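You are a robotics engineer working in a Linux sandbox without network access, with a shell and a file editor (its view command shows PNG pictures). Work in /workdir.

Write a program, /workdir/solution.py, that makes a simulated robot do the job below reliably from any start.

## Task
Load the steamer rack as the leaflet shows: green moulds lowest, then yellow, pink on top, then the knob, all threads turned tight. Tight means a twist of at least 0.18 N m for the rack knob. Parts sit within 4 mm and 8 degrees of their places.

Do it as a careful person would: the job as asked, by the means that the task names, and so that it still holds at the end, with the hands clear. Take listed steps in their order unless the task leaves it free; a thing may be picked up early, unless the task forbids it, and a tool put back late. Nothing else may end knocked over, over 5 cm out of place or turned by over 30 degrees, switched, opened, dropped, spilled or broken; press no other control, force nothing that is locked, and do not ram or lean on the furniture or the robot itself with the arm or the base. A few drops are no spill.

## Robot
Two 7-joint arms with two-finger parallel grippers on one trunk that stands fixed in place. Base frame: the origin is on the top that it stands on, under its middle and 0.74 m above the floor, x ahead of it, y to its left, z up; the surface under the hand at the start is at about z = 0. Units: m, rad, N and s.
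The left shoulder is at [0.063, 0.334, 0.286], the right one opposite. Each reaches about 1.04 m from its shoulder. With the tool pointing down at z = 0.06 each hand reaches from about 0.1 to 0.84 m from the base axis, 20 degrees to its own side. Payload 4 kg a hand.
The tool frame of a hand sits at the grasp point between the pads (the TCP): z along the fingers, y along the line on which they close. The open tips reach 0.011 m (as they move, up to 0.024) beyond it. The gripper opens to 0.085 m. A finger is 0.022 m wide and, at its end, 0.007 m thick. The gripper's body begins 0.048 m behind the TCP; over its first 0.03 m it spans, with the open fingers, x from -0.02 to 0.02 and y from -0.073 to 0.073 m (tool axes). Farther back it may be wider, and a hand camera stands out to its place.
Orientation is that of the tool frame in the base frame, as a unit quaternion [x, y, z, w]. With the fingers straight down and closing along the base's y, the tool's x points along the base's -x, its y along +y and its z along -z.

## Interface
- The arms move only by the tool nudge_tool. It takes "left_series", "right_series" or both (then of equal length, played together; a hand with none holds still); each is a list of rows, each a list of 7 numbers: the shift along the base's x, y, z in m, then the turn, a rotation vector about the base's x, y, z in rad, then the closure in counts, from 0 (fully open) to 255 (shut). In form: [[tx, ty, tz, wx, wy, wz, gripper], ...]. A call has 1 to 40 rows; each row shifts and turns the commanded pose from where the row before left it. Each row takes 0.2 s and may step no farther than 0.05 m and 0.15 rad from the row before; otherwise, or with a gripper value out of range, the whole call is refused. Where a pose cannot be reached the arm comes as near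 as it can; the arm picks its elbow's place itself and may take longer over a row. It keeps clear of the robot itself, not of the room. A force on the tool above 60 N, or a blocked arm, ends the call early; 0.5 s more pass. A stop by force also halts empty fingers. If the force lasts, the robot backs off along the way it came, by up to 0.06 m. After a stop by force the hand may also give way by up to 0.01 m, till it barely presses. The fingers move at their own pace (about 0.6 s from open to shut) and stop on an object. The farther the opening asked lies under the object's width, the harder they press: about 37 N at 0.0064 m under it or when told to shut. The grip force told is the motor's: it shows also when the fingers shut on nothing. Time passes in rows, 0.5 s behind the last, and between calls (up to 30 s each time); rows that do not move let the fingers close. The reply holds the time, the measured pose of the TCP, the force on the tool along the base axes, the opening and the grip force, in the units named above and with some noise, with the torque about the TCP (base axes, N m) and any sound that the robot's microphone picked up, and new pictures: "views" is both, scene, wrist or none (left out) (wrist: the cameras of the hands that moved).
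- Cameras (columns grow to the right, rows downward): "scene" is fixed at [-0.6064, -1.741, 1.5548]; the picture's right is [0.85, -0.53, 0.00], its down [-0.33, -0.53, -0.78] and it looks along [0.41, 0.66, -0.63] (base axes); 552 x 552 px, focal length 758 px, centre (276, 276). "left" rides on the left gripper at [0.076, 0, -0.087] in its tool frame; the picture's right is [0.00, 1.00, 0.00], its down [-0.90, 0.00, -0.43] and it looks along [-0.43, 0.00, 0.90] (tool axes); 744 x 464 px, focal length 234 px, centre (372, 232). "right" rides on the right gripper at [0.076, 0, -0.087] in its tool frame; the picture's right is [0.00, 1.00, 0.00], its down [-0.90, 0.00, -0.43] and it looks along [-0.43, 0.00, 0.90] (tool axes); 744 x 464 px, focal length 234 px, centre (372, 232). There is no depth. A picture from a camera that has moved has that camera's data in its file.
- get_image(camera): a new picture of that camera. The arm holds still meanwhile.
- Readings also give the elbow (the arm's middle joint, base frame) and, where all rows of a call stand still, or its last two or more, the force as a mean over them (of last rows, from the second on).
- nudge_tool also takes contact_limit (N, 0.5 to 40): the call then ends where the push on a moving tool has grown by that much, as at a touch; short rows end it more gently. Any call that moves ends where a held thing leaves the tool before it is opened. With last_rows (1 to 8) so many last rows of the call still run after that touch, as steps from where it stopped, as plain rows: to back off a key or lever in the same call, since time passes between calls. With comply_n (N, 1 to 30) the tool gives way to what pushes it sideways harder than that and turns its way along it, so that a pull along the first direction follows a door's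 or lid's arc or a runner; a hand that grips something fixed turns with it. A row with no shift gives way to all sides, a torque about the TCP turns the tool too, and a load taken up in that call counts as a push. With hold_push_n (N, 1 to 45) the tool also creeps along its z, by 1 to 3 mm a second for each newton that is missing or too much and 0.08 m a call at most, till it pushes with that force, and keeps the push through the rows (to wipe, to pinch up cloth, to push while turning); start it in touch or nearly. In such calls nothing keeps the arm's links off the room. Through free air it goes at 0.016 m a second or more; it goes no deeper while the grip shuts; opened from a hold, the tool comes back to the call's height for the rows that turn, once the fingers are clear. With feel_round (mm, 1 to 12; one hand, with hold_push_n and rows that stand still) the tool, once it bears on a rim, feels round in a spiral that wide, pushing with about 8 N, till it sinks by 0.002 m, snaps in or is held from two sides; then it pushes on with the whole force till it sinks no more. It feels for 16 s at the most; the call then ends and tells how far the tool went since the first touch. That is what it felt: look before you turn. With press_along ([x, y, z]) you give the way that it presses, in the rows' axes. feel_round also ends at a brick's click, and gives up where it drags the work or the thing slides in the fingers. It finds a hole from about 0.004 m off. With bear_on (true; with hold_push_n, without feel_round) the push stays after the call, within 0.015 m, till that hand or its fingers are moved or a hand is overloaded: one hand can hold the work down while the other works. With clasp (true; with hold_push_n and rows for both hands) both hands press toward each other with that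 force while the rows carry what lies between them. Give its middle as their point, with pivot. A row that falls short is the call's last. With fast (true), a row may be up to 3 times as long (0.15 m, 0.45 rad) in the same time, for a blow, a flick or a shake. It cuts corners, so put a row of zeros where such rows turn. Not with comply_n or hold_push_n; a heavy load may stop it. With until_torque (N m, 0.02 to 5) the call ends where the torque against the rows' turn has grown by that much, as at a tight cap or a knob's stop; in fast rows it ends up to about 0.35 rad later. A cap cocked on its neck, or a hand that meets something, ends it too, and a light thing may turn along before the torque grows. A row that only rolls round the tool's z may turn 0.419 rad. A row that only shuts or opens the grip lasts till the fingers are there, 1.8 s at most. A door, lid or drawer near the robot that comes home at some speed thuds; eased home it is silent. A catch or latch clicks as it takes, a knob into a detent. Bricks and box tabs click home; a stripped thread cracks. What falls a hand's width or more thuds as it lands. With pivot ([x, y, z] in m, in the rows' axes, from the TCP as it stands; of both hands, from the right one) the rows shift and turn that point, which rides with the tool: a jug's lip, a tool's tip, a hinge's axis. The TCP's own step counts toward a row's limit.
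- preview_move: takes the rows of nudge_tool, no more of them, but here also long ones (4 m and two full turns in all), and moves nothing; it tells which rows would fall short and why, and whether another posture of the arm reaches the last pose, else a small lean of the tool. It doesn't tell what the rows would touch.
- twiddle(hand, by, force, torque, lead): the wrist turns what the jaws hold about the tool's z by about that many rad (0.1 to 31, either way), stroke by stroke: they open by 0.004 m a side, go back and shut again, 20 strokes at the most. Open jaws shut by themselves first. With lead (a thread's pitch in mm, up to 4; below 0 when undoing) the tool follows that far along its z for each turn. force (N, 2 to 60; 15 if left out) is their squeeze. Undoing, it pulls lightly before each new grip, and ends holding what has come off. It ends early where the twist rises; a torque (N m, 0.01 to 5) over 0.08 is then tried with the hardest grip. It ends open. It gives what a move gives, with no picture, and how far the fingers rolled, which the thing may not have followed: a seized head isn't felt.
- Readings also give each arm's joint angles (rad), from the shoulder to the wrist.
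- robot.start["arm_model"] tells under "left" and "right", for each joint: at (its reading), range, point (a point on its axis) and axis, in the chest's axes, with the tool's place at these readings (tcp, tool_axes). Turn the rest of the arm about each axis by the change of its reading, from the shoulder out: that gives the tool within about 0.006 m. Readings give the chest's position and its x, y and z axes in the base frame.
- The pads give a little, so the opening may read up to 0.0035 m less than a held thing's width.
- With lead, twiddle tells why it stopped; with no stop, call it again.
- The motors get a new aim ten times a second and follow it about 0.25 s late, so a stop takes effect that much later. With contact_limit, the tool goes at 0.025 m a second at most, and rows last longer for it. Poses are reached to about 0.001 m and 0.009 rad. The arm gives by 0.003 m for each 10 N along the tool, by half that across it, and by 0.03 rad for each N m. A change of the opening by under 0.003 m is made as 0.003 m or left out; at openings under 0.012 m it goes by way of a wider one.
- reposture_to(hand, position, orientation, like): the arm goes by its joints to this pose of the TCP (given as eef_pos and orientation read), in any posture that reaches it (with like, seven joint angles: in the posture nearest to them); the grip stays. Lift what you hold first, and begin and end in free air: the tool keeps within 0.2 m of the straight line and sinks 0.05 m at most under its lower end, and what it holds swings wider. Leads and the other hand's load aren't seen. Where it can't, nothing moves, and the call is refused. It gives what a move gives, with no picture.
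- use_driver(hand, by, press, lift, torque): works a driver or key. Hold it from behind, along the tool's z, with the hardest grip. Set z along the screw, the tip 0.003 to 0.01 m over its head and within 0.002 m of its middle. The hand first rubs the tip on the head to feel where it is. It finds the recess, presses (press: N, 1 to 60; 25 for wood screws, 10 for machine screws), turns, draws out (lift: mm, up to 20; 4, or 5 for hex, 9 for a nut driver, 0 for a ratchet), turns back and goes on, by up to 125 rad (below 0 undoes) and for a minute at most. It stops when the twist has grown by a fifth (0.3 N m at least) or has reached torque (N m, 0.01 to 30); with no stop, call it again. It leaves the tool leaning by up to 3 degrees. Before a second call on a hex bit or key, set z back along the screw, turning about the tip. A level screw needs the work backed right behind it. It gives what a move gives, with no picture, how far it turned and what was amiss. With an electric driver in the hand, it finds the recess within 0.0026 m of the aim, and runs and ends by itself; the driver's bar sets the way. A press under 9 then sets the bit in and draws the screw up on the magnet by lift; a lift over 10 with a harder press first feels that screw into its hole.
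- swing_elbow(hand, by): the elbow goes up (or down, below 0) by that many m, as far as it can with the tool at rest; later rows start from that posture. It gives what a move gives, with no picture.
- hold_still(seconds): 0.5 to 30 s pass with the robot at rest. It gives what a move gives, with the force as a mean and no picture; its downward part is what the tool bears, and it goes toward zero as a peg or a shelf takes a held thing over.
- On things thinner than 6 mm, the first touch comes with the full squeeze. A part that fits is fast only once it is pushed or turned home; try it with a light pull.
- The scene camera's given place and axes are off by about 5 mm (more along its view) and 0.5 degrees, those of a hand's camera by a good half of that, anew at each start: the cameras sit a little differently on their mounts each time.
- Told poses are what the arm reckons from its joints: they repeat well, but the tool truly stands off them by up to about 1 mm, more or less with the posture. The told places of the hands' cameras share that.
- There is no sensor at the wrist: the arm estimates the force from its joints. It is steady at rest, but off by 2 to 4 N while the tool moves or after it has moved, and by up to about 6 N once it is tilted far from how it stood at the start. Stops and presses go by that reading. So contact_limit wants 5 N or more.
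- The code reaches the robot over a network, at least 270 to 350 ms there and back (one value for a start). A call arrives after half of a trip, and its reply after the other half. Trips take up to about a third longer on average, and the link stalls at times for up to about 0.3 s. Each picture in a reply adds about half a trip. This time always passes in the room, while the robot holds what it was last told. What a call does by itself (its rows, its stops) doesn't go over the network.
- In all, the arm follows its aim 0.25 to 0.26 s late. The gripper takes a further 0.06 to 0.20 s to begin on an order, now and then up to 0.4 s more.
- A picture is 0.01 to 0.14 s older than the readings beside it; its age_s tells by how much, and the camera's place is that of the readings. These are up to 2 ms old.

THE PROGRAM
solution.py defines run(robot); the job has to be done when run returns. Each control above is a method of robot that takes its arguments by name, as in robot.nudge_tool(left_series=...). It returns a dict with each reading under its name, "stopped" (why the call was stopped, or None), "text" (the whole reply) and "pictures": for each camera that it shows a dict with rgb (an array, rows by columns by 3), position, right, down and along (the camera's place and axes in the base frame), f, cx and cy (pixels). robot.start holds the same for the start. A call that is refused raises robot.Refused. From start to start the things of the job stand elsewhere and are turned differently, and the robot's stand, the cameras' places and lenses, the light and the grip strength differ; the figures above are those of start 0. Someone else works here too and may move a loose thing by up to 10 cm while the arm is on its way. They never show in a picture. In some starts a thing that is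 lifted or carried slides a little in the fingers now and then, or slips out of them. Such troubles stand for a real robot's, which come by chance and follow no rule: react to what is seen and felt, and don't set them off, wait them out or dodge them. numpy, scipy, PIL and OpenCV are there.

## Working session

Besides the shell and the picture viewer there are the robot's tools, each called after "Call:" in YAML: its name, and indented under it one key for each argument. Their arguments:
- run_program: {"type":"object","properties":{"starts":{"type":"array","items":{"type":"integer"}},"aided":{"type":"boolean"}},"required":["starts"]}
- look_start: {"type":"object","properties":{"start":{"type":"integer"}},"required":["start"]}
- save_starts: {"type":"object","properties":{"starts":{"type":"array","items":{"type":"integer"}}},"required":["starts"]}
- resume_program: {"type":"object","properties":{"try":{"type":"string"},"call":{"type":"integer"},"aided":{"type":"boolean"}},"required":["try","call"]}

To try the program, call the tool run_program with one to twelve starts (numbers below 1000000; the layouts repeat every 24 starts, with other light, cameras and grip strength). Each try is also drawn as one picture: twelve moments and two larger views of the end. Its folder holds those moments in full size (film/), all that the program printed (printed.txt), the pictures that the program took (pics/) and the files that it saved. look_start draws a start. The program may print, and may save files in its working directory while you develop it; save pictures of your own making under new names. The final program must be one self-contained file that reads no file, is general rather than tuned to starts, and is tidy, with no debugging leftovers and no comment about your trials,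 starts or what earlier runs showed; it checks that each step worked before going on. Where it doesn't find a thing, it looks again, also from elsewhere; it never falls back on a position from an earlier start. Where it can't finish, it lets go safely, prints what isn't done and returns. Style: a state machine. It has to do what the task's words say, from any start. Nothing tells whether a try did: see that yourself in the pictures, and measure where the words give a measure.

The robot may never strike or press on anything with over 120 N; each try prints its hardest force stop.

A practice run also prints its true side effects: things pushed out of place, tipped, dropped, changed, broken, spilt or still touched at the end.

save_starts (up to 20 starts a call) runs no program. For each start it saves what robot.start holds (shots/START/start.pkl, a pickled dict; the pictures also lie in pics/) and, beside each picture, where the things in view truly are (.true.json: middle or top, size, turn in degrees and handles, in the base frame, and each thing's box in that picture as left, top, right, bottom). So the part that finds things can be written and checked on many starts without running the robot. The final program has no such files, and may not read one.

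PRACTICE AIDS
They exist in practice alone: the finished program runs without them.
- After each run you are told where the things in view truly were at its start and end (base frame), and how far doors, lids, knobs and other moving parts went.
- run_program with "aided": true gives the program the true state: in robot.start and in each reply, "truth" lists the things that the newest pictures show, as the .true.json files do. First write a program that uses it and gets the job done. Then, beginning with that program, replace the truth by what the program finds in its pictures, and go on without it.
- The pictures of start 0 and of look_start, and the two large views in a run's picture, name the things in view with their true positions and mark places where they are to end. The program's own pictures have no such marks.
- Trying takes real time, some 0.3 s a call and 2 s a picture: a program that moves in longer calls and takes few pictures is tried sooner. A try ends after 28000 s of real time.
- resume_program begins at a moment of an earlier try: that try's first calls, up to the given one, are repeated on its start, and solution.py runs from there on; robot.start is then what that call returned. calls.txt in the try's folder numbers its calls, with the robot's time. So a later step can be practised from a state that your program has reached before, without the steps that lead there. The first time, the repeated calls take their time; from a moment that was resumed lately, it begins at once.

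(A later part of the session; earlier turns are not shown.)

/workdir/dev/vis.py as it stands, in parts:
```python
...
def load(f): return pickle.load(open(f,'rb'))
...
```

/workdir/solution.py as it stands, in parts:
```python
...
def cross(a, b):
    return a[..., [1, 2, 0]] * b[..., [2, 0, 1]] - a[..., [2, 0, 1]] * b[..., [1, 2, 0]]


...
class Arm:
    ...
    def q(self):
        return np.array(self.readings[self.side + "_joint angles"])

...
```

Call:
run_program:
  starts: [262,263,264,265,266,267,268,269,270,271,272,273]

```text
start 262: the program ran to its end; ended at 1054 s after 428 calls; force stops 0; side effects: none; picture: runs/047_start262/film.png
truly, at the start (base frame, m): steamer rack foot middle [0.418, -0.011, 0.081], turned 104.0 degrees; steamer plate middle [0.284, 0.373, 0.014], turned -92.0 degrees; green cake mould middle [0.358, -0.24, 0.021], turned -90.0 degrees; green cake mould middle [0.28, -0.162, 0.021], turned -90.0 degrees; green cake mould middle [0.436, -0.318, 0.021], turned -90.0 degrees; rack spacer middle [0.463, 0.389, 0.017], turned -23.0 degrees; steamer plate middle [0.28, 0.209, 0.014], turned -92.0 degrees; yellow cake mould middle [0.28, -0.318, 0.021], turned -90.0 degrees; yellow cake mould middle [0.358, -0.162, 0.021], turned -90.0 degrees; yellow cake mould middle [0.436, -0.24, 0.021], turned -90.0 degrees; rack spacer middle [0.484, 0.436, 0.017], turned 118.0 degrees; steamer plate middle [0.423, 0.287, 0.014], turned -92.0 degrees; pink cake mould middle [0.166, -0.319, 0.017], turned 97.0 degrees; pink cake mould middle [0.358, -0.318, 0.021], turned -90.0 degrees; pink cake mould middle [0.436, -0.162, 0.021], turned -90.0 degrees; rack knob middle [0.434, 0.167, 0.024], turned -92.0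 degrees
truly, at the end (base frame, m): steamer rack foot middle [0.418, -0.012, 0.081], turned 104.0 degrees; steamer plate middle [0.417, -0.012, 0.136], turned 148.0 degrees; steamer plate middle [0.418, -0.011, 0.044], turned -91.0 degrees; yellow cake mould middle [0.394, -0.052, 0.082], turned -62.0 degrees; steamer plate middle [0.418, -0.012, 0.09], turned -91.0 degrees; pink cake mould middle [0.395, 0.028, 0.128], turned 62.0 degrees; pink cake mould middle [0.463, -0.014, 0.128], turned -48.0 degrees; pink cake mould middle [0.394, -0.052, 0.128], turned -93.0 degrees; rack knob middle [0.418, -0.012, 0.166], turned -125.0 degrees; rack tray middle [0.352, 0.289, 0.007], turned -92.0 degrees; red tea towel middle [0.347, -0.475, 0.018], its own corners [[0.403, -0.417, 0.001], [0.441, -0.461, 0.001], [0.25, -0.561, 0.001], [0.28, -0.359, 0.01]], 24% lying open
align: the rack is not where it was
grasp: the yellow mould is not in the fingers
The rack is loaded and its knob is tight.

start 263: the program ran to its end; ended at 1013 s after 404 calls; force stops 0; side effects: none; picture: runs/047_start263/film.png
truly, at the start (base frame, m): steamer rack foot middle [0.426, -0.026, 0.081], turned -90.0 degrees; steamer plate middle [0.298, 0.361, 0.014], turned -90.0 degrees; green cake mould middle [0.358, -0.24, 0.021], turned -90.0 degrees; green cake mould middle [0.258, -0.18, 0.021], turned 73.0 degrees; green cake mould middle [0.461, -0.312, 0.021], turned -107.0 degrees; rack spacer middle [0.327, 0.498, 0.013], turned -73.0 degrees; steamer plate middle [0.297, 0.197, 0.014], turned -90.0 degrees; yellow cake mould middle [0.289, -0.275, 0.021], turned 85.0 degrees; yellow cake mould middle [0.358, -0.162, 0.021], turned -90.0 degrees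; yellow cake mould middle [0.436, -0.24, 0.021], turned -90.0 degrees; rack spacer middle [0.497, 0.488, 0.013], turned -137.0 degrees; steamer plate middle [0.439, 0.279, 0.014], turned -90.0 degrees; pink cake mould middle [0.086, -0.218, 0.017], turned 93.0 degrees; pink cake mould middle [0.358, -0.318, 0.021], turned -90.0 degrees; pink cake mould middle [0.436, -0.162, 0.021], turned -90.0 degrees; rack knob middle [0.452, 0.158, 0.024], turned -90.0 degrees
truly, at the end (base frame, m): steamer rack foot middle [0.426, -0.026, 0.081], turned -90.0 degrees; steamer plate middle [0.427, -0.027, 0.136], turned 150.0 degrees; green cake mould middle [0.402, -0.067, 0.036], turned -135.0 degrees; steamer plate middle [0.427, -0.026, 0.044], turned -90.0 degrees; yellow cake mould middle [0.405, -0.067, 0.082], turned -77.0 degrees; steamer plate middle [0.427, -0.026, 0.09], turned 152.0 degrees; pink cake mould middle [0.403, 0.013, 0.128], turned -14.0 degrees; pink cake mould middle [0.472, -0.027, 0.128], turned -48.0 degrees; pink cake mould middle [0.404, -0.067, 0.128], turned -108.0 degrees; rack knob middle [0.426, -0.026, 0.166], turned -135.0 degrees; rack tray middle [0.368, 0.279, 0.007], turned -90.0 degrees; red tea towel middle [0.347, -0.475, 0.018], its own corners [[0.403, -0.417, 0.001], [0.441, -0.461, 0.001], [0.25, -0.561, 0.001], [0.279, -0.359, 0.01]], 24% lying open
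The rack is loaded and its knob is tight.

start 264: the program ran to its end; ended at 1059 s after 429 calls; force stops 0; side effects: none; picture: runs/047_start264/film.png
truly, at the start (base frame, m): steamer rack foot middle [0.248, -0.143, 0.081], turned -150.0 degrees; steamer plate middle [0.258, 0.217, 0.014], turned -90.0 degrees; green cake mould middle [0.308, -0.39, 0.021], turned -90.0 degrees; green cake mould middle [0.23, -0.312, 0.021], turned -90.0 degrees; green cake mould middle [0.386, -0.468, 0.021], turned -90.0 degrees; rack spacer middle [0.371, 0.358, 0.013], turned -156.0 degrees; steamer plate middle [0.258, 0.053, 0.014], turned -90.0 degrees; yellow cake mould middle [0.091, -0.436, 0.017], turned -104.0 degrees; yellow cake mould middle [0.308, -0.312, 0.021], turned -90.0 degrees; yellow cake mould middle [0.386, -0.39, 0.021], turned -90.0 degrees; rack spacer middle [0.434, 0.363, 0.013], turned 168.0 degrees; steamer plate middle [0.399, 0.135, 0.014], turned -90.0 degrees; pink cake mould middle [0.214, -0.451, 0.021], turned 169.0 degrees; pink cake mould middle [0.308, -0.468, 0.021], turned -90.0 degrees; pink cake mould middle [0.386, -0.312, 0.021], turned -90.0 degrees; rack knob middle [0.397, -0.123, 0.02], turned 35.0 degrees
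truly, at the end (base frame, m): steamer rack foot middle [0.248, -0.144, 0.081], turned -150.0 degrees; steamer plate middle [0.247, -0.143, 0.136], turned 156.0 degrees; green cake mould middle [0.241, -0.19, 0.036], turned -29.0 degrees; steamer plate middle [0.248, -0.144, 0.044], turned 171.0 degrees; yellow cake mould middle [0.238, -0.189, 0.082], turned -93.0 degrees; steamer plate middle [0.247, -0.144, 0.09], turned 170.0 degrees; pink cake mould middle [0.228, -0.185, 0.128], turned -132.0 degrees; pink cake mould middle [0.219, -0.106, 0.128], turned -7.0 degrees; pink cake mould middle [0.292, -0.139, 0.128], turned -34.0 degrees; rack knob middle [0.248, -0.144, 0.166], turned 59.0 degrees; red tea towel middle [0.297, -0.625, 0.018], its own corners [[0.353, -0.567, 0.001], [0.39, -0.611, 0.001], [0.2, -0.711, 0.001], [0.229, -0.509, 0.01]], 24% lying open; rack tray middle [0.328, 0.135, 0.007], turned -90.0 degrees; mould tray middle [0.308, -0.39, 0.007], turned -90.0 degrees
The rack is loaded and its knob is tight.

start 265: the program ran to its end; ended at 1253 s after 484 calls; force stops 0; side effects: none; picture: runs/047_start265/film.png
truly, at the start (base frame, m): steamer rack foot middle [0.193, -0.212, 0.081], turned 100.0 degrees; steamer plate middle [0.196, 0.164, 0.014], turned -90.0 degrees; green cake mould middle [0.258, -0.44, 0.021], turned -90.0 degrees; green cake mould middle [0.186, -0.341, 0.021], turned -92.0 degrees; green cake mould middle [0.336, -0.518, 0.021], turned -90.0 degrees; rack spacer middle [0.409, 0.287, 0.013], turned -148.0 degrees; steamer plate middle [0.196, 0.0, 0.014], turned -90.0 degrees; yellow cake mould middle [0.18, -0.518, 0.021], turned -90.0 degrees; yellow cake mould middle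 [0.258, -0.362, 0.021], turned -90.0 degrees; yellow cake mould middle [0.336, -0.44, 0.021], turned -90.0 degrees; rack spacer middle [0.32, 0.287, 0.013], turned -126.0 degrees; steamer plate middle [0.337, 0.082, 0.014], turned -90.0 degrees; pink cake mould middle [-0.012, -0.425, 0.017], turned 56.0 degrees; pink cake mould middle [0.258, -0.518, 0.021], turned -90.0 degrees; pink cake mould middle [0.336, -0.362, 0.021], turned -90.0 degrees; rack knob middle [0.372, -0.223, 0.02], turned 148.0 degrees
truly, at the end (base frame, m): steamer rack foot middle [0.194, -0.214, 0.081], turned 98.0 degrees; steamer plate middle [0.194, -0.213, 0.136], turned 47.0 degrees; green cake mould middle [0.184, -0.259, 0.036], turned -77.0 degrees; steamer plate middle [0.194, -0.214, 0.044], turned 49.0 degrees; yellow cake mould middle [0.185, -0.259, 0.082], turned -47.0 degrees; steamer plate middle [0.193, -0.214, 0.09], turned -70.0 degrees; pink cake mould middle [0.237, -0.199, 0.128], turned -147.0 degrees; pink cake mould middle [0.159, -0.181, 0.128], turned -4.0 degrees; pink cake mould middle [0.183, -0.257, 0.128], turned 11.0 degrees; rack knob middle [0.194, -0.214, 0.166], turned 134.0 degrees; red tea towel middle [0.247, -0.675, 0.018], its own corners [[0.303, -0.617, 0.001], [0.34, -0.661, 0.001], [0.15, -0.761, 0.001], [0.179, -0.559, 0.01]], 24% lying open; mould tray middle [0.258, -0.44, 0.007], turned -90.0 degrees; rack tray middle [0.266, 0.082, 0.007], turned -90.0 degrees; steamer leaflet middle [0.516, -0.561, 0.133], turned -87.0 degrees
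seat: the plate did not go down to its place: stopped in row 2 (left hand): the force on the tool changed by as much as was asked; the commanded pose now lies on the row's line, as far along as the tool got
The rack is loaded and its knob is tight.

start 266: the program ran to its end; ended at 1067 s after 443 calls; force stops 0; side effects: none; picture: runs/047_start266/film.png
truly, at the start (base frame, m): steamer rack foot middle [0.239, -0.014, 0.081], turned 89.0 degrees; steamer plate middle [0.208, 0.367, 0.014], turned -90.0 degrees; green cake mould middle [0.241, -0.235, 0.021], turned 6.0 degrees; green cake mould middle [0.18, -0.162, 0.021], turned -90.0 degrees; green cake mould middle [0.336, -0.318, 0.021], turned -90.0 degrees; rack spacer middle [0.23, 0.492, 0.013], turned -102.0 degrees; steamer plate middle [0.208, 0.203, 0.014], turned -90.0 degrees; yellow cake mould middle [0.18, -0.318, 0.021], turned -90.0 degrees; yellow cake mould middle [0.258, -0.162, 0.021], turned -90.0 degrees; yellow cake mould middle [0.336, -0.24, 0.021], turned -90.0 degrees; rack spacer middle [0.354, 0.506, 0.013], turned 25.0 degrees; steamer plate middle [0.349, 0.285, 0.014], turned -90.0 degrees; pink cake mould middle [-0.003, -0.23, 0.017], turned -125.0 degrees; pink cake mould middle [0.258, -0.318, 0.021], turned -90.0 degrees; pink cake mould middle [0.336, -0.162, 0.021], turned -90.0 degrees; rack knob middle [0.373, 0.134, 0.024], turned 131.0 degrees
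truly, at the end (base frame, m): steamer rack foot middle [0.239, -0.014, 0.081], turned 89.0 degrees; steamer plate middle [0.24, -0.015, 0.136], turned 178.0 degrees; steamer plate middle [0.239, -0.015, 0.044], turned -177.0 degrees; steamer plate middle [0.239, -0.015, 0.09], turned 179.0 degrees; pink cake mould middle [0.199, 0.01, 0.128], turned 156.0 degrees; pink cake mould middle [0.281, 0.006, 0.128], turned -33.0 degrees; pink cake mould middle [0.238, -0.061, 0.128], turned -93.0 degrees; rack knob middle [0.239, -0.014, 0.166], turned 78.0 degrees; red tea towel middle [0.247, -0.475, 0.018], its own corners [[0.303, -0.417, 0.001], [0.341, -0.461, 0.001], [0.15, -0.561, 0.001], [0.179, -0.359, 0.01]], 24% lying open; rack tray middle [0.278, 0.285, 0.007], turned -90.0 degrees; mould tray middle [0.258, -0.24, 0.007], turned -90.0 degrees
looking round: the left elbow did not swing: it fell short
The rack is loaded and its knob is tight.

start 267: the program ran to its end; ended at 1076 s after 434 calls; force stops 0; side effects: none; picture: runs/047_start267/film.png
truly, at the start (base frame, m): steamer rack foot middle [0.328, -0.22, 0.081], turned -95.0 degrees; steamer plate middle [0.292, 0.166, 0.014], turned -90.0 degrees; green cake mould middle [0.358, -0.44, 0.021], turned -90.0 degrees; green cake mould middle [0.261, -0.35, 0.021], turned 78.0 degrees; green cake mould middle [0.436, -0.518, 0.021], turned -90.0 degrees; rack spacer middle [0.469, 0.189, 0.017], turned 179.0 degrees; steamer plate middle [0.291, 0.002, 0.014], turned -90.0 degrees; yellow cake mould middle [0.171, -0.445, 0.017], turned -96.0 degrees; yellow cake mould middle [0.358, -0.362, 0.021], turned -90.0 degrees; yellow cake mould middle [0.436, -0.44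, 0.021], turned -90.0 degrees; rack spacer middle [0.512, 0.294, 0.013], turned 59.0 degrees; steamer plate middle [0.432, 0.083, 0.014], turned -90.0 degrees; pink cake mould middle [0.28, -0.44, 0.021], turned -90.0 degrees; pink cake mould middle [0.358, -0.518, 0.021], turned -90.0 degrees; pink cake mould middle [0.436, -0.362, 0.021], turned -90.0 degrees; rack knob middle [0.451, -0.188, 0.02], turned 101.0 degrees
truly, at the end (base frame, m): steamer rack foot middle [0.326, -0.219, 0.081], turned -97.0 degrees; steamer plate middle [0.326, -0.219, 0.136], turned 144.0 degrees; green cake mould middle [0.298, -0.256, 0.036], turned -46.0 degrees; steamer plate middle [0.326, -0.218, 0.044], turned 143.0 degrees; yellow cake mould middle [0.371, -0.226, 0.082], turned -40.0 degrees; yellow cake mould middle [0.308, -0.177, 0.082], turned -79.0 degrees; yellow cake mould middle [0.297, -0.255, 0.082], turned 86.0 degrees; steamer plate middle [0.326, -0.219, 0.09], turned 142.0 degrees; pink cake mould middle [0.307, -0.176, 0.128], turned -34.0 degrees; pink cake mould middle [0.299, -0.255, 0.128], turned -49.0 degrees; pink cake mould middle [0.371, -0.223, 0.128], turned -65.0 degrees; rack knob middle [0.326, -0.219, 0.166], turned 71.0 degrees; rack tray middle [0.361, 0.084, 0.007], turned -90.0 degrees; red tea towel middle [0.347, -0.675, 0.018], its own corners [[0.403, -0.617, 0.001], [0.44, -0.661, 0.001], [0.25, -0.761, 0.001], [0.279, -0.559, 0.01]], 24% lying open; mould tray middle [0.358, -0.44, 0.007], turned -90.0 degrees
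grasp: the spacer is not in the fingers
The rack is loaded and its knob is tight.

start 268: the program ran to its end; ended at 1084 s after 422 calls; force stops 0; side effects: none; picture: runs/047_start268/film.png
truly, at the start (base frame, m): steamer rack foot middle [0.3, -0.139, 0.081], turned -94.0 degrees; steamer plate middle [0.251, 0.221, 0.014], turned -89.0 degrees; green cake mould middle [0.308, -0.39, 0.021], turned -90.0 degrees; green cake mould middle [0.216, -0.288, 0.021], turned 11.0 degrees; green cake mould middle [0.386, -0.468, 0.021], turned -90.0 degrees; rack spacer middle [0.406, 0.29, 0.017], turned 124.0 degrees; steamer plate middle [0.253, 0.057, 0.014], turned -89.0 degrees; yellow cake mould middle [0.063, -0.492, 0.017], turned -8.0 degrees; yellow cake mould middle [0.308, -0.312, 0.021], turned -90.0 degrees; yellow cake mould middle [0.386, -0.39, 0.021], turned -90.0 degrees; rack spacer middle [0.346, 0.354, 0.013], turned 1.0 degrees; steamer plate middle [0.393, 0.14, 0.014], turned -89.0 degrees; pink cake mould middle [0.23, -0.39, 0.021], turned -90.0 degrees; pink cake mould middle [0.308, -0.468, 0.021], turned -90.0 degrees; pink cake mould middle [0.386, -0.312, 0.021], turned -90.0 degrees; rack knob middle [0.425, -0.129, 0.02], turned 108.0 degrees
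truly, at the end (base frame, m): steamer rack foot middle [0.301, -0.137, 0.081], turned -100.0 degrees; steamer plate middle [0.301, -0.137, 0.136], turned 137.0 degrees; green cake mould middle [0.275, -0.174, 0.036], turned -51.0 degrees; steamer plate middle [0.301, -0.137, 0.044], turned 144.0 degrees; yellow cake mould middle [0.347, -0.145, 0.082], turned 104.0 degrees; yellow cake mould middle [0.273, -0.171, 0.082], turned -78.0 degrees; yellow cake mould middle [0.287, -0.094, 0.082], turned -87.0 degrees; steamer plate middle [0.302, -0.137, 0.09], turned 140.0 degrees; pink cake mould middle [0.347, -0.147, 0.128], turned -55.0 degrees; pink cake mould middle [0.271, -0.17, 0.128], turned -25.0 degrees; pink cake mould middle [0.288, -0.094, 0.128], turned -73.0 degrees; rack knob middle [0.301, -0.137, 0.166], turned -3.0 degrees; red tea towel middle [0.297, -0.625, 0.018], its own corners [[0.353, -0.567, 0.001], [0.39, -0.611, 0.001], [0.2, -0.711, 0.001], [0.229, -0.509, 0.01]], 24% lying open; rack tray middle [0.322, 0.139, 0.007], turned -89.0 degrees; mould tray middle [0.308, -0.39, 0.007], turned -90.0 degrees
The rack is loaded and its knob is tight.

start 269: the program ran to its end; ended at 1032 s after 398 calls; force stops 0; side effects: none; picture: runs/047_start269/film.png
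truly, at the start (base frame, m): steamer rack foot middle [0.401, 0.001, 0.081], turned -87.0 degrees; steamer plate middle [0.308, 0.367, 0.014], turned -90.0 degrees; green cake mould middle [0.358, -0.24, 0.021], turned -90.0 degrees; green cake mould middle [0.28, -0.162, 0.021], turned -90.0 degrees; green cake mould middle [0.436, -0.318, 0.021], turned -90.0 degrees; rack spacer middle [0.408, 0.516, 0.013], turned 163.0 degrees; steamer plate middle [0.308, 0.203, 0.014], turned -90.0 degrees; yellow cake mould middle [0.358, -0.162, 0.021], turned -90.0 degrees; yellow cake mould middle [0.451, -0.236, 0.021], turned -30.0 degrees; rack spacer middle [0.438, 0.402, 0.017], turned -1.0 degrees; steamer plate middle [0.449, 0.285, 0.014], turned -90.0 degrees; pink cake mould middle [0.162, -0.307, 0.017], turned 119.0 degrees; pink cake mould middle [0.358, -0.318, 0.021], turned -90.0 degrees; pink cake mould middle [0.436, -0.162, 0.021], turned -90.0 degrees; rack knob middle [0.426, 0.158, 0.024], turned 126.0 degrees; mould tray middle [0.358, -0.24, 0.007], turned -90.0 degrees
truly, at the end (base frame, m): steamer rack foot middle [0.402, 0.001, 0.081], turned -87.0 degrees; steamer plate middle [0.402, 0.001, 0.136], turned 30.0 degrees; green cake mould middle [0.378, -0.038, 0.036], turned -90.0 degrees; steamer plate middle [0.402, 0.001, 0.044], turned -90.0 degrees; yellow cake mould middle [0.379, -0.038, 0.082], turned -133.0 degrees; steamer plate middle [0.402, 0.002, 0.09], turned 150.0 degrees; pink cake mould middle [0.378, 0.041, 0.128], turned 71.0 degrees; pink cake mould middle [0.449, 0.001, 0.128], turned -48.0 degrees; pink cake mould middle [0.379, -0.039, 0.128], turned -78.0 degrees; rack knob middle [0.402, 0.001, 0.166], turned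 84.0 degrees; rack tray middle [0.378, 0.285, 0.007], turned -90.0 degrees; red tea towel middle [0.347, -0.475, 0.018], its own corners [[0.403, -0.417, 0.001], [0.441, -0.461, 0.001], [0.25, -0.561, 0.001], [0.279, -0.359, 0.01]], 24% lying open
The rack is loaded and its knob is tight.

start 270: the program ran to its end; ended at 1188 s after 478 calls; force stops 0; side effects: none; picture: runs/047_start270/film.png
truly, at the start (base frame, m): steamer rack foot middle [0.19, 0.004, 0.081], turned 113.0 degrees; steamer plate middle [0.208, 0.367, 0.014], turned -90.0 degrees; green cake mould middle [0.258, -0.24, 0.021], turned -90.0 degrees; green cake mould middle [0.336, -0.318, 0.021], turned -90.0 degrees; rack spacer middle [0.37, 0.534, 0.013], turned 178.0 degrees; steamer plate middle [0.208, 0.203, 0.014], turned -90.0 degrees; yellow cake mould middle [-0.019, -0.25, 0.017], turned -4.0 degrees; yellow cake mould middle [0.258, -0.162, 0.021], turned -90.0 degrees; yellow cake mould middle [0.336, -0.24, 0.021], turned -90.0 degrees; rack spacer middle [0.353, 0.48, 0.013], turned -75.0 degrees; steamer plate middle [0.349, 0.285, 0.014], turned -90.0 degrees; pink cake mould middle [0.059, -0.204, 0.017], turned -2.0 degrees; pink cake mould middle [0.258, -0.318, 0.021], turned -90.0 degrees; pink cake mould middle [0.336, -0.162, 0.021], turned -90.0 degrees; rack knob middle [0.352, 0.138, 0.024], turned -125.0 degrees; steamer leaflet middle [0.513, -0.331, 0.133], turned -94.0 degrees
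truly, at the end (base frame, m): steamer rack foot middle [0.19, 0.004, 0.081], turned 113.0 degrees; steamer plate middle [0.19, 0.004, 0.136], turned -106.0 degrees; green cake mould middle [0.154, -0.026, 0.036], turned -1.0 degrees; steamer plate middle [0.19, 0.004, 0.044], turned -110.0 degrees; yellow cake mould middle [0.153, -0.025, 0.082], turned 40.0 degrees; steamer plate middle [0.189, 0.004, 0.09], turned -112.0 degrees; pink cake mould middle [0.233, -0.009, 0.128], turned -35.0 degrees; pink cake mould middle [0.156, -0.027, 0.128], turned -18.0 degrees; pink cake mould middle [0.18, 0.048, 0.128], turned -93.0 degrees; rack knob middle [0.19, 0.004, 0.166], turned 176.0 degrees; red tea towel middle [0.247, -0.475, 0.018], its own corners [[0.303, -0.417, 0.001], [0.341, -0.461, 0.001], [0.15, -0.561, 0.001], [0.179, -0.359, 0.01]], 24% lying open; rack tray middle [0.278, 0.285, 0.007], turned -90.0 degrees; mould tray middle [0.258, -0.24, 0.007], turned -90.0 degrees
grasp: the fingers met something on their way down to the plate
The rack is loaded and its knob is tight.

start 271: the program ran to its end; ended at 954 s after 383 calls; force stops 0; side effects: none; picture: runs/047_start271/film.png
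truly, at the start (base frame, m): steamer rack foot middle [0.404, 0.001, 0.081], turned -52.0 degrees; steamer plate middle [0.308, 0.367, 0.014], turned -90.0 degrees; green cake mould middle [0.358, -0.24, 0.021], turned -90.0 degrees; green cake mould middle [0.28, -0.162, 0.021], turned -90.0 degrees; green cake mould middle [0.452, -0.311, 0.021], turned 166.0 degrees; rack spacer middle [0.358, 0.537, 0.013], turned -117.0 degrees; steamer plate middle [0.308, 0.203, 0.014], turned -90.0 degrees; yellow cake mould middle [0.28, -0.318, 0.021], turned -90.0 degrees; yellow cake mould middle [0.358, -0.162, 0.021], turned -90.0 degrees; yellow cake mould middle [0.436, -0.24, 0.021], turned -90.0 degrees; rack spacer middle [0.504, 0.497, 0.013], turned -67.0 degrees; steamer plate middle [0.449, 0.285, 0.014], turned -90.0 degrees; pink cake mould middle [0.272, -0.235, 0.021], turned -7.0 degrees; pink cake mould middle [0.358, -0.318, 0.021], turned -90.0 degrees; pink cake mould middle [0.459, -0.154, 0.021], turned -38.0 degrees; rack knob middle [0.463, 0.165, 0.024], turned -90.0 degrees
truly, at the end (base frame, m): steamer rack foot middle [0.405, 0.001, 0.081], turned -52.0 degrees; steamer plate middle [0.404, 0.0, 0.136], turned 144.0 degrees; green cake mould middle [0.382, 0.042, 0.036], turned 90.0 degrees; steamer plate middle [0.405, 0.001, 0.044], turned -91.0 degrees; yellow cake mould middle [0.384, 0.043, 0.082], turned -48.0 degrees; steamer plate middle [0.404, 0.0, 0.09], turned -94.0 degrees; pink cake mould middle [0.45, -0.004, 0.128], turned -6.0 degrees; pink cake mould middle [0.385, 0.042, 0.128], turned -64.0 degrees; pink cake mould middle [0.378, -0.036, 0.128], turned -25.0 degrees; rack knob middle [0.405, 0.001, 0.166], turned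 -127.0 degrees; rack tray middle [0.378, 0.285, 0.007], turned -90.0 degrees; red tea towel middle [0.347, -0.475, 0.018], its own corners [[0.403, -0.417, 0.001], [0.441, -0.461, 0.001], [0.25, -0.561, 0.001], [0.279, -0.359, 0.01]], 24% lying open
The rack is loaded and its knob is tight.

start 272: the program ran to its end; ended at 1125 s after 437 calls; force stops 0; side effects: none; picture: runs/047_start272/film.png
truly, at the start (base frame, m): steamer rack foot middle [0.404, -0.005, 0.081], turned 57.0 degrees; steamer plate middle [0.292, 0.364, 0.014], turned -88.0 degrees; green cake mould middle [0.358, -0.24, 0.021], turned -90.0 degrees; green cake mould middle [0.27, -0.159, 0.021], turned 7.0 degrees; green cake mould middle [0.436, -0.318, 0.021], turned -90.0 degrees; rack spacer middle [0.403, 0.537, 0.013], turned 153.0 degrees; steamer plate middle [0.299, 0.2, 0.014], turned -88.0 degrees; yellow cake mould middle [0.157, -0.282, 0.017], turned 107.0 degrees; yellow cake mould middle [0.358, -0.162, 0.021], turned -90.0 degrees; yellow cake mould middle [0.436, -0.24, 0.021], turned -90.0 degrees; rack spacer middle [0.49, 0.431, 0.017], turned 145.0 degrees; steamer plate middle [0.436, 0.287, 0.014], turned -88.0 degrees; pink cake mould middle [0.28, -0.24, 0.021], turned -90.0 degrees; pink cake mould middle [0.358, -0.318, 0.021], turned -90.0 degrees; pink cake mould middle [0.436, -0.162, 0.021], turned -90.0 degrees; rack knob middle [0.455, 0.168, 0.024], turned -88.0 degrees
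truly, at the end (base frame, m): steamer rack foot middle [0.404, -0.006, 0.081], turned 56.0 degrees; steamer plate middle [0.404, -0.006, 0.136], turned 152.0 degrees; green cake mould middle [0.381, -0.046, 0.036], turned -23.0 degrees; steamer plate middle [0.404, -0.006, 0.044], turned -90.0 degrees; yellow cake mould middle [0.381, -0.046, 0.082], turned 15.0 degrees; steamer plate middle [0.404, -0.007, 0.09], turned 149.0 degrees; pink cake mould middle [0.45, -0.005, 0.128], turned -75.0 degrees; pink cake mould middle [0.379, 0.034, 0.128], turned -52.0 degrees; pink cake mould middle [0.381, -0.046, 0.128], turned -79.0 degrees; rack knob middle [0.404, -0.006, 0.166], turned -133.0 degrees; rack tray middle [0.366, 0.284, 0.007], turned -88.0 degrees; red tea towel middle [0.347, -0.475, 0.018], its own corners [[0.403, -0.417, 0.001], [0.441, -0.461, 0.001], [0.25, -0.561, 0.001], [0.279, -0.359, 0.01]], 24% lying open
The rack is loaded and its knob is tight.

start 273: the program ran to its end; ended at 1123 s after 477 calls; force stops 0; side effects: none; picture: runs/047_start273/film.png
truly, at the start (base frame, m): steamer rack foot middle [0.377, -0.216, 0.081], turned 87.0 degrees; steamer plate middle [0.268, 0.164, 0.014], turned -83.0 degrees; green cake mould middle [0.358, -0.44, 0.021], turned -90.0 degrees; green cake mould middle [0.28, -0.362, 0.021], turned -90.0 degrees; green cake mould middle [0.436, -0.518, 0.021], turned -90.0 degrees; rack spacer middle [0.439, 0.256, 0.017], turned -174.0 degrees; steamer plate middle [0.289, 0.001, 0.014], turned -83.0 degrees; yellow cake mould middle [0.28, -0.518, 0.021], turned -90.0 degrees; yellow cake mould middle [0.358, -0.362, 0.021], turned -90.0 degrees; yellow cake mould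 middle [0.436, -0.44, 0.021], turned -90.0 degrees; rack spacer middle [0.466, 0.215, 0.017], turned -127.0 degrees; steamer plate middle [0.418, 0.101, 0.014], turned -83.0 degrees; pink cake mould middle [0.195, -0.498, 0.017], turned -141.0 degrees; pink cake mould middle [0.358, -0.518, 0.021], turned -90.0 degrees; pink cake mould middle [0.436, -0.362, 0.021], turned -90.0 degrees; rack knob middle [0.448, -0.016, 0.024], turned -83.0 degrees
truly, at the end (base frame, m): steamer rack foot middle [0.378, -0.217, 0.081], turned 86.0 degrees; steamer plate middle [0.377, -0.217, 0.136], turned 152.0 degrees; green cake mould middle [0.425, -0.217, 0.036], turned -31.0 degrees; green cake mould middle [0.354, -0.257, 0.036], turned -106.0 degrees; green cake mould middle [0.355, -0.176, 0.036], turned 178.0 degrees; steamer plate middle [0.378, -0.217, 0.044], turned 149.0 degrees; yellow cake mould middle [0.357, -0.176, 0.082], turned -20.0 degrees; yellow cake mould middle [0.423, -0.221, 0.082], turned -105.0 degrees; yellow cake mould middle [0.351, -0.256, 0.082], turned -75.0 degrees; steamer plate middle [0.377, -0.217, 0.09], turned 147.0 degrees; pink cake mould middle [0.423, -0.214, 0.128], turned -83.0 degrees; pink cake mould middle [0.356, -0.258, 0.128], turned -52.0 degrees; pink cake mould middle [0.352, -0.177, 0.128], turned -33.0 degrees; rack knob middle [0.378, -0.217, 0.166], turned -124.0 degrees; rack tray middle [0.348, 0.092, 0.007], turned -83.0 degrees; red tea towel middle [0.347, -0.675, 0.018], its own corners [[0.403, -0.617, 0.001], [0.44, -0.661, 0.001], [0.25, -0.761, 0.001], [0.279, -0.559, 0.01]], 24% lying open
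inspect: a yellow mould is askew
grasp: the pink mould is not in the fingers
The rack is loaded and its knob is tight.
```

```bash
cd /workdir && export OMP_NUM_THREADS=1 && rm -f pics/z.png pics/z1.png pics/z2.png && python dev/sheet.py 047 262:0.418,-0.012 263:0.426,-0.026 264:0.248,-0.144 265:0.194,-0.214 266:0.239,-0.014 267:0.326,-0.219 && cp pics/z.png pics/z1.png && rm -f pics/z.png && python dev/sheet.py 047 268:0.301,-0.137 269:0.402,0.001 270:0.19,0.004 271:0.405,0.001 272:0.404,-0.006 273:0.378,-0.217 && cp pics/z.png pics/z2.png
```

```text
262 5
263 3
264 3
265 4
266 3
267 3
268 4
269 3
270 4
271 3
272 3
273 5
```

View /workdir/pics/z1.png

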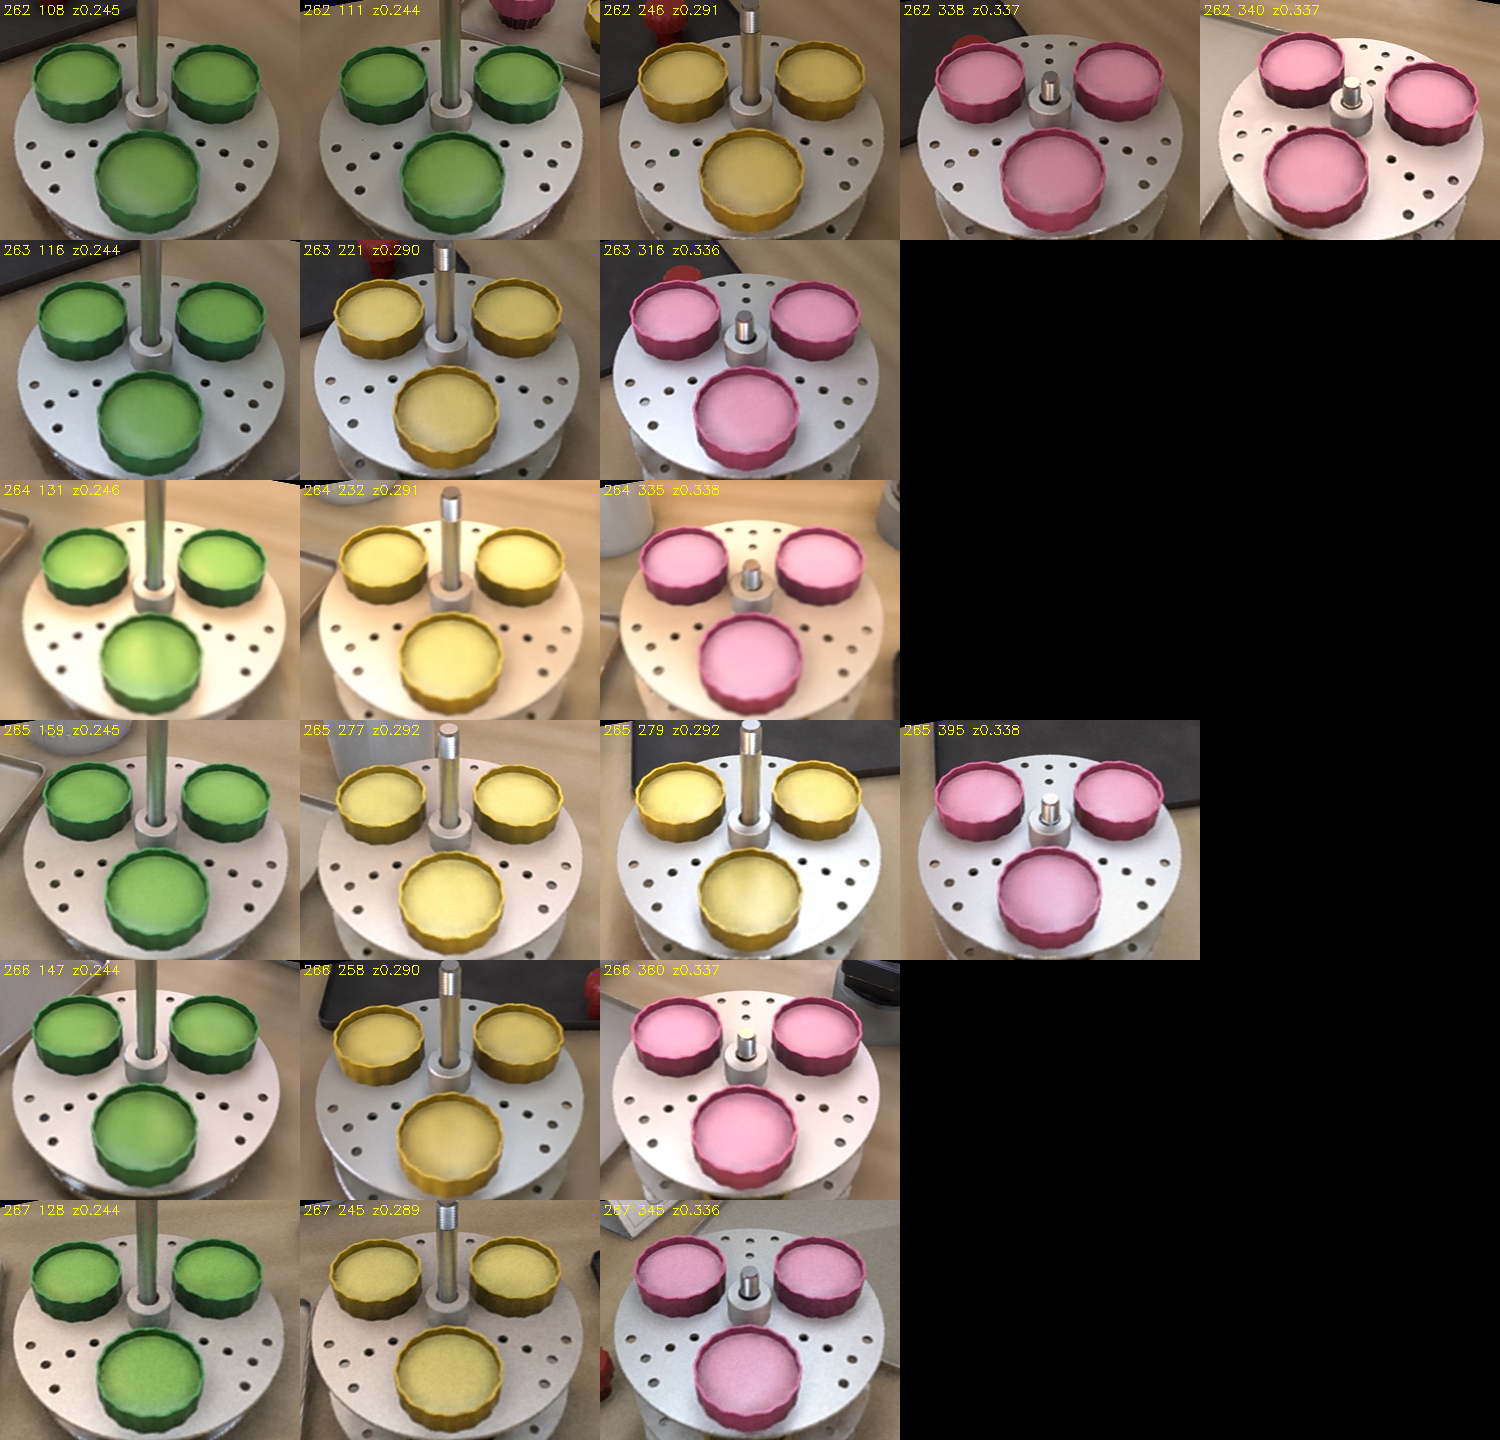

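View /workdir/pics/z2.png

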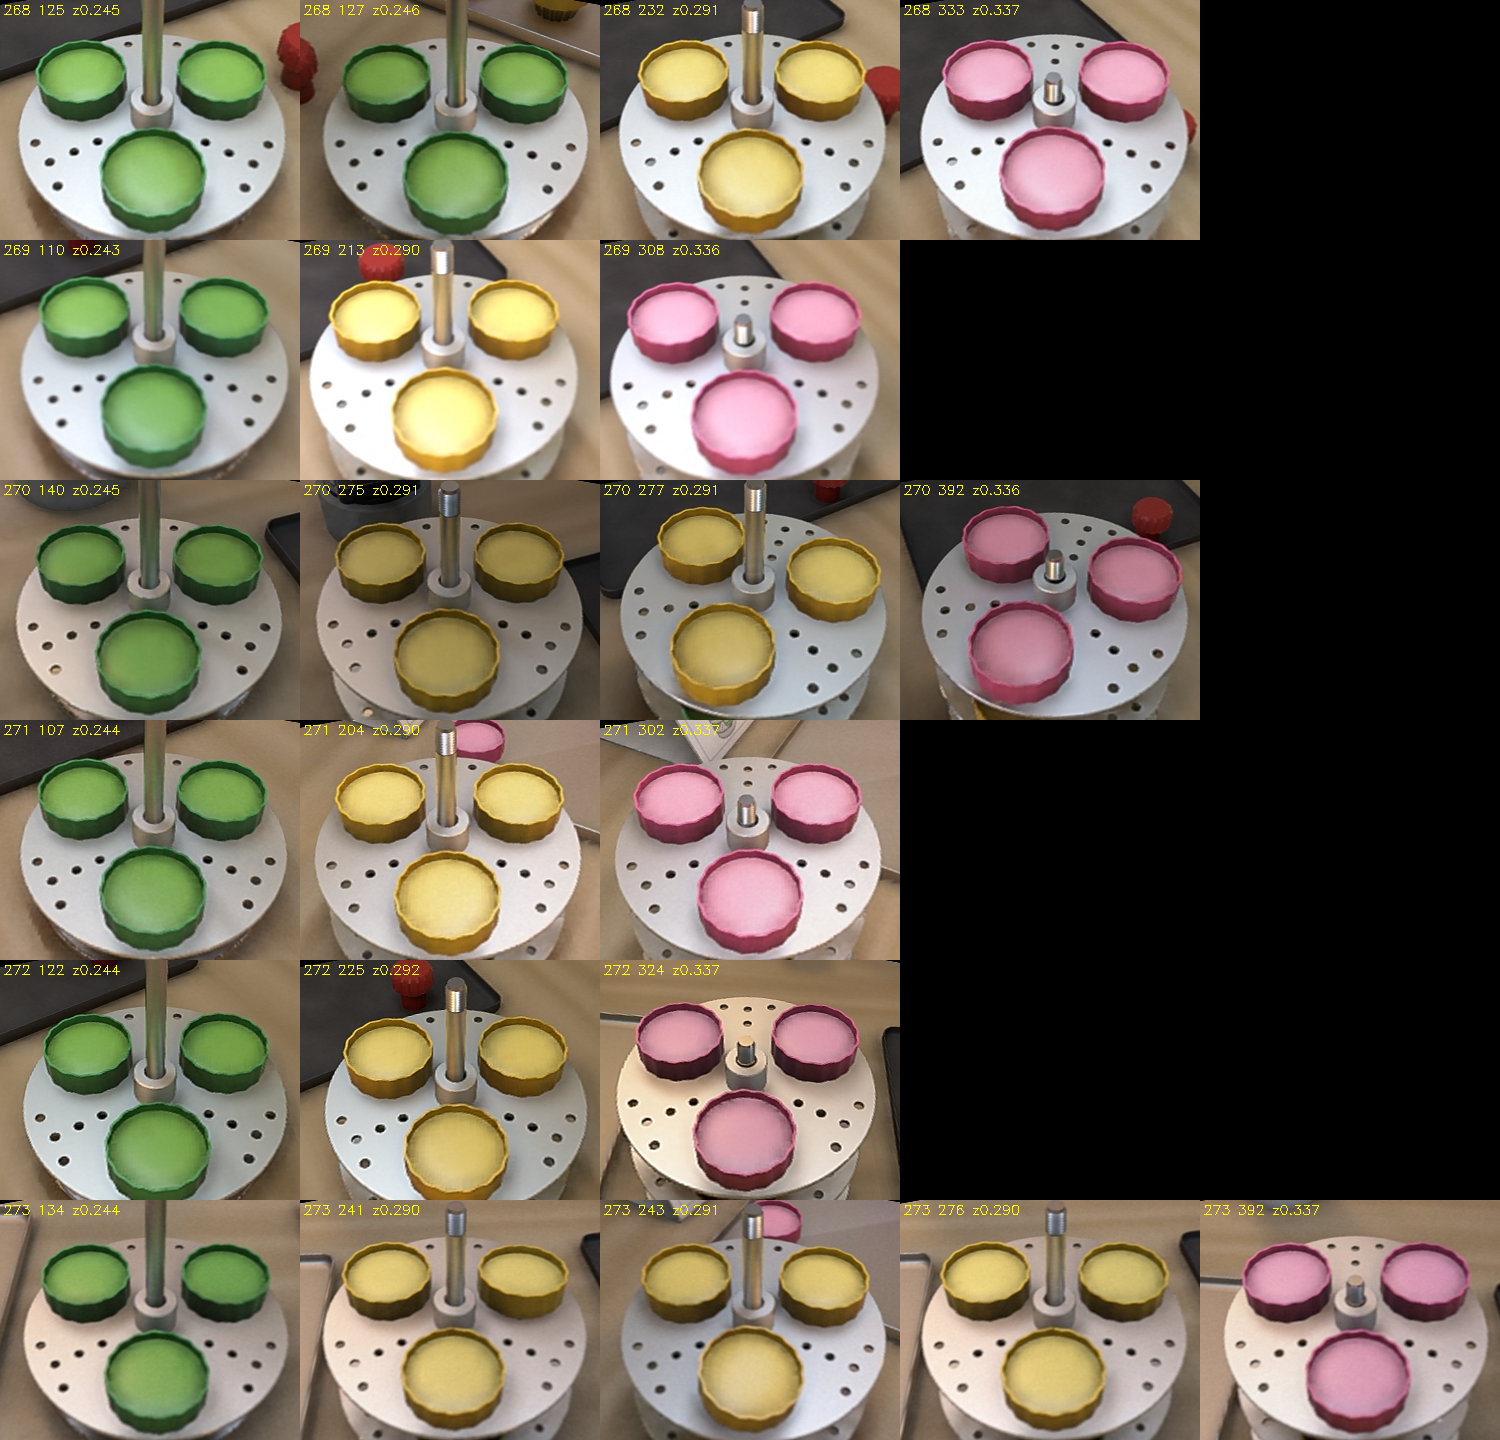

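```bash
cd /workdir && export OMP_NUM_THREADS=1 && rm -f pics/z.png && python - <<'EOF'
import json,numpy as np,cv2
f='runs/047_start266/pics/258_right.json'; c=json.load(open(f)); p=np.array(c['position']); xy=np.array([0.239,-0.015])
R=np.array([c['right'],c['down'],c['along']]); t=np.r_[xy,0.09]-p
z=t/np.linalg.norm(t); x=np.cross(z,[0,0,1.]); x/=np.linalg.norm(x); y=np.cross(z,x)
W,H,F=900,720,1450
u,v=np.meshgrid(np.arange(W)-W/2,np.arange(H)-H/2); q=(u[...,None]*x+v[...,None]*y+F*z)@R.T
im=cv2.remap(cv2.imread(f[:-5]+'.png'),(q[...,0]/q[...,2]*c['f']+c['cx']).astype('f4'),(q[...,1]/q[...,2]*c['f']+c['cy']).astype('f4'),cv2.INTER_CUBIC)
cv2.imwrite('pics/z.png',im)
EOF
md5sum solution.py dev/final_v2.py runs/046_start250/solution.py runs/047_start273/solution.py; cat runs/04[67]_*/printed.txt | cut -c1-60 | sort | uniq -c | sort -rn; grep -c "held thing left" runs/04[67]_*/printed.txt | grep -v ':0'
```

```text
be5b00aca861051b5ffc6ea61e32029c  solution.py
be5b00aca861051b5ffc6ea61e32029c  dev/final_v2.py
be5b00aca861051b5ffc6ea61e32029c  runs/046_start250/solution.py
be5b00aca861051b5ffc6ea61e32029c  runs/047_start273/solution.py
     24 The rack is loaded and its knob is tight.
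      5 align: the rack is not where it was
      4 carry: the right hand did not arrive: stopped in row 3 (righ
      2 grasp: the yellow mould is not in the fingers
      2 grasp: the pink mould is not in the fingers
      2 carry: the left hand did not arrive: stopped in row 3 (left 
      1 seat: the plate did not go down to its place: stopped in row
      1 seat: the knob did not go down to its place: stopped in row 
      1 parking: the left arm has no room to go on
      1 looking round: the left elbow did not swing: it fell short
      1 looking round: the left arm has no room to go on
      1 inspect: a yellow mould is askew
      1 grasp: the spacer is not in the fingers
      1 grasp: the fingers met something on their way down to the pl
      1 carry: the right hand did not arrive: stopped in row 7 (righ
      1 carry: the left arm has no room to go on
      1 approach: the pink mould lies otherwise than it seemed
runs/046_start251/printed.txt:1
runs/046_start254/printed.txt:1
runs/046_start255/printed.txt:1
runs/046_start257/printed.txt:1
runs/046_start258/printed.txt:3
```

View /workdir/pics/z.png

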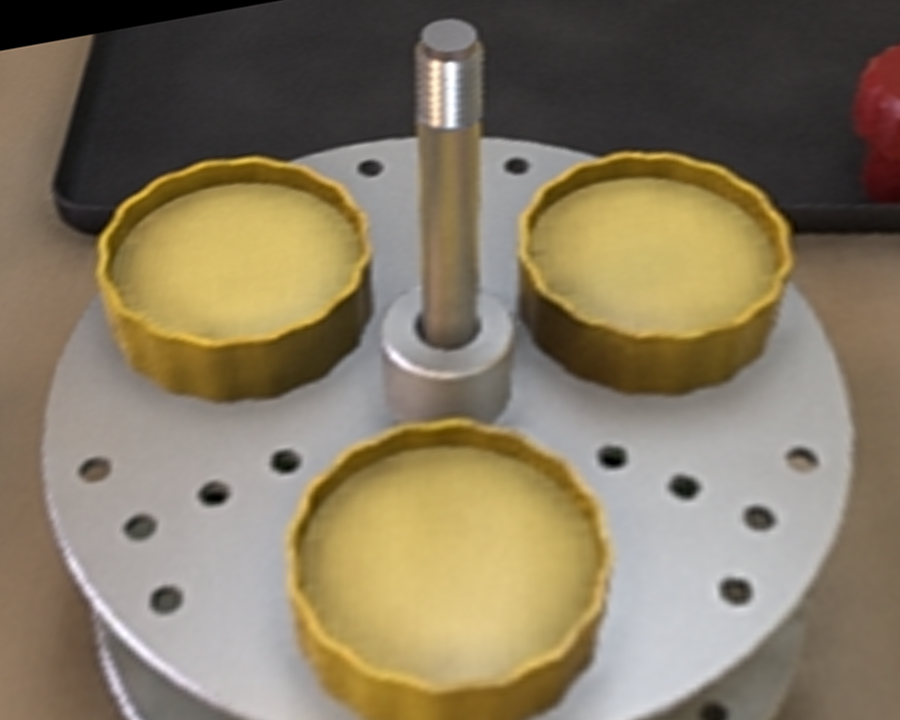

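View /workdir/runs/047_start266/film.png

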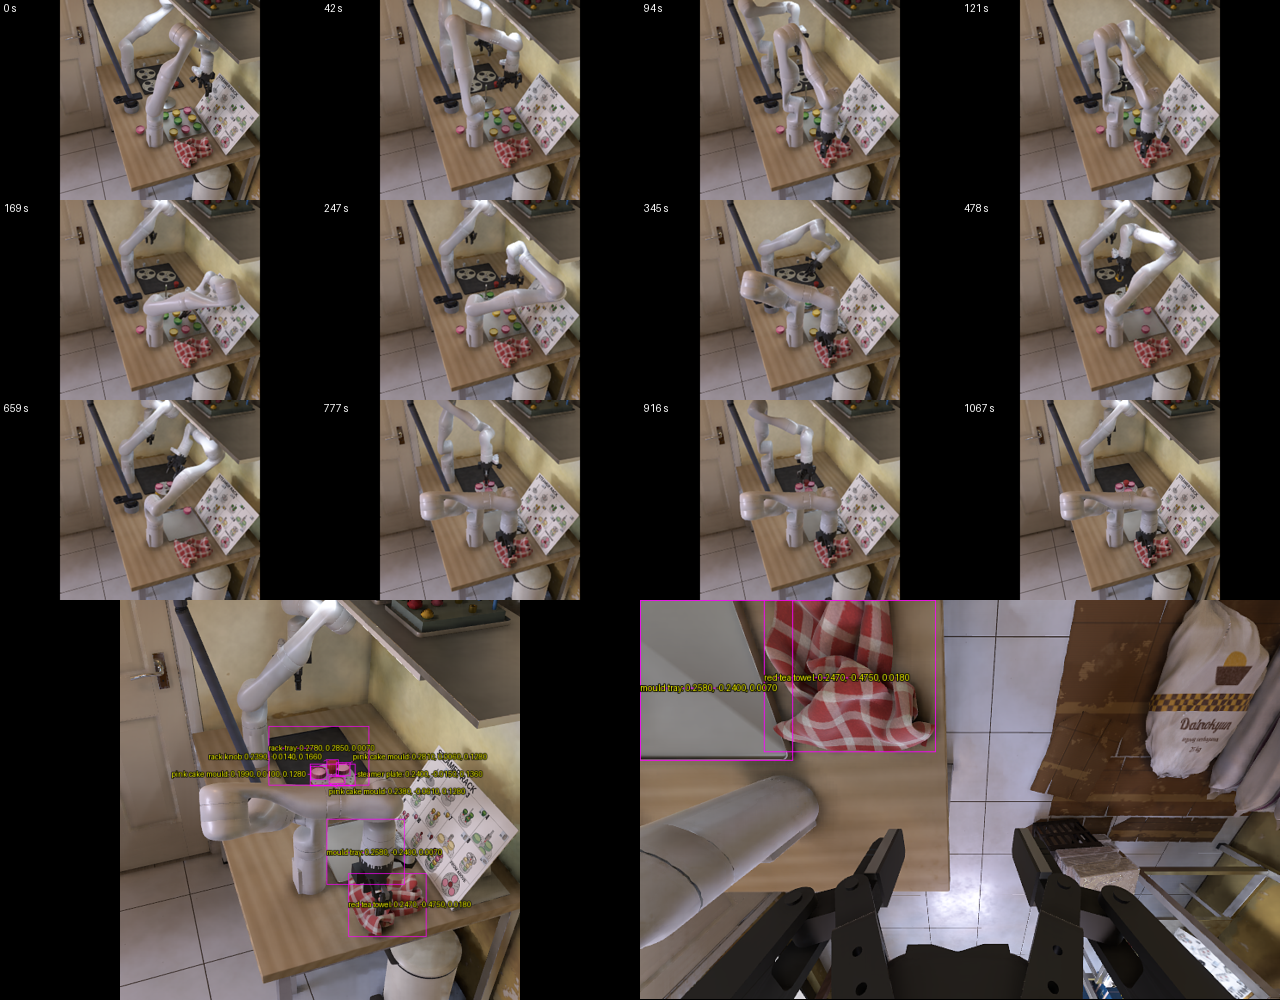

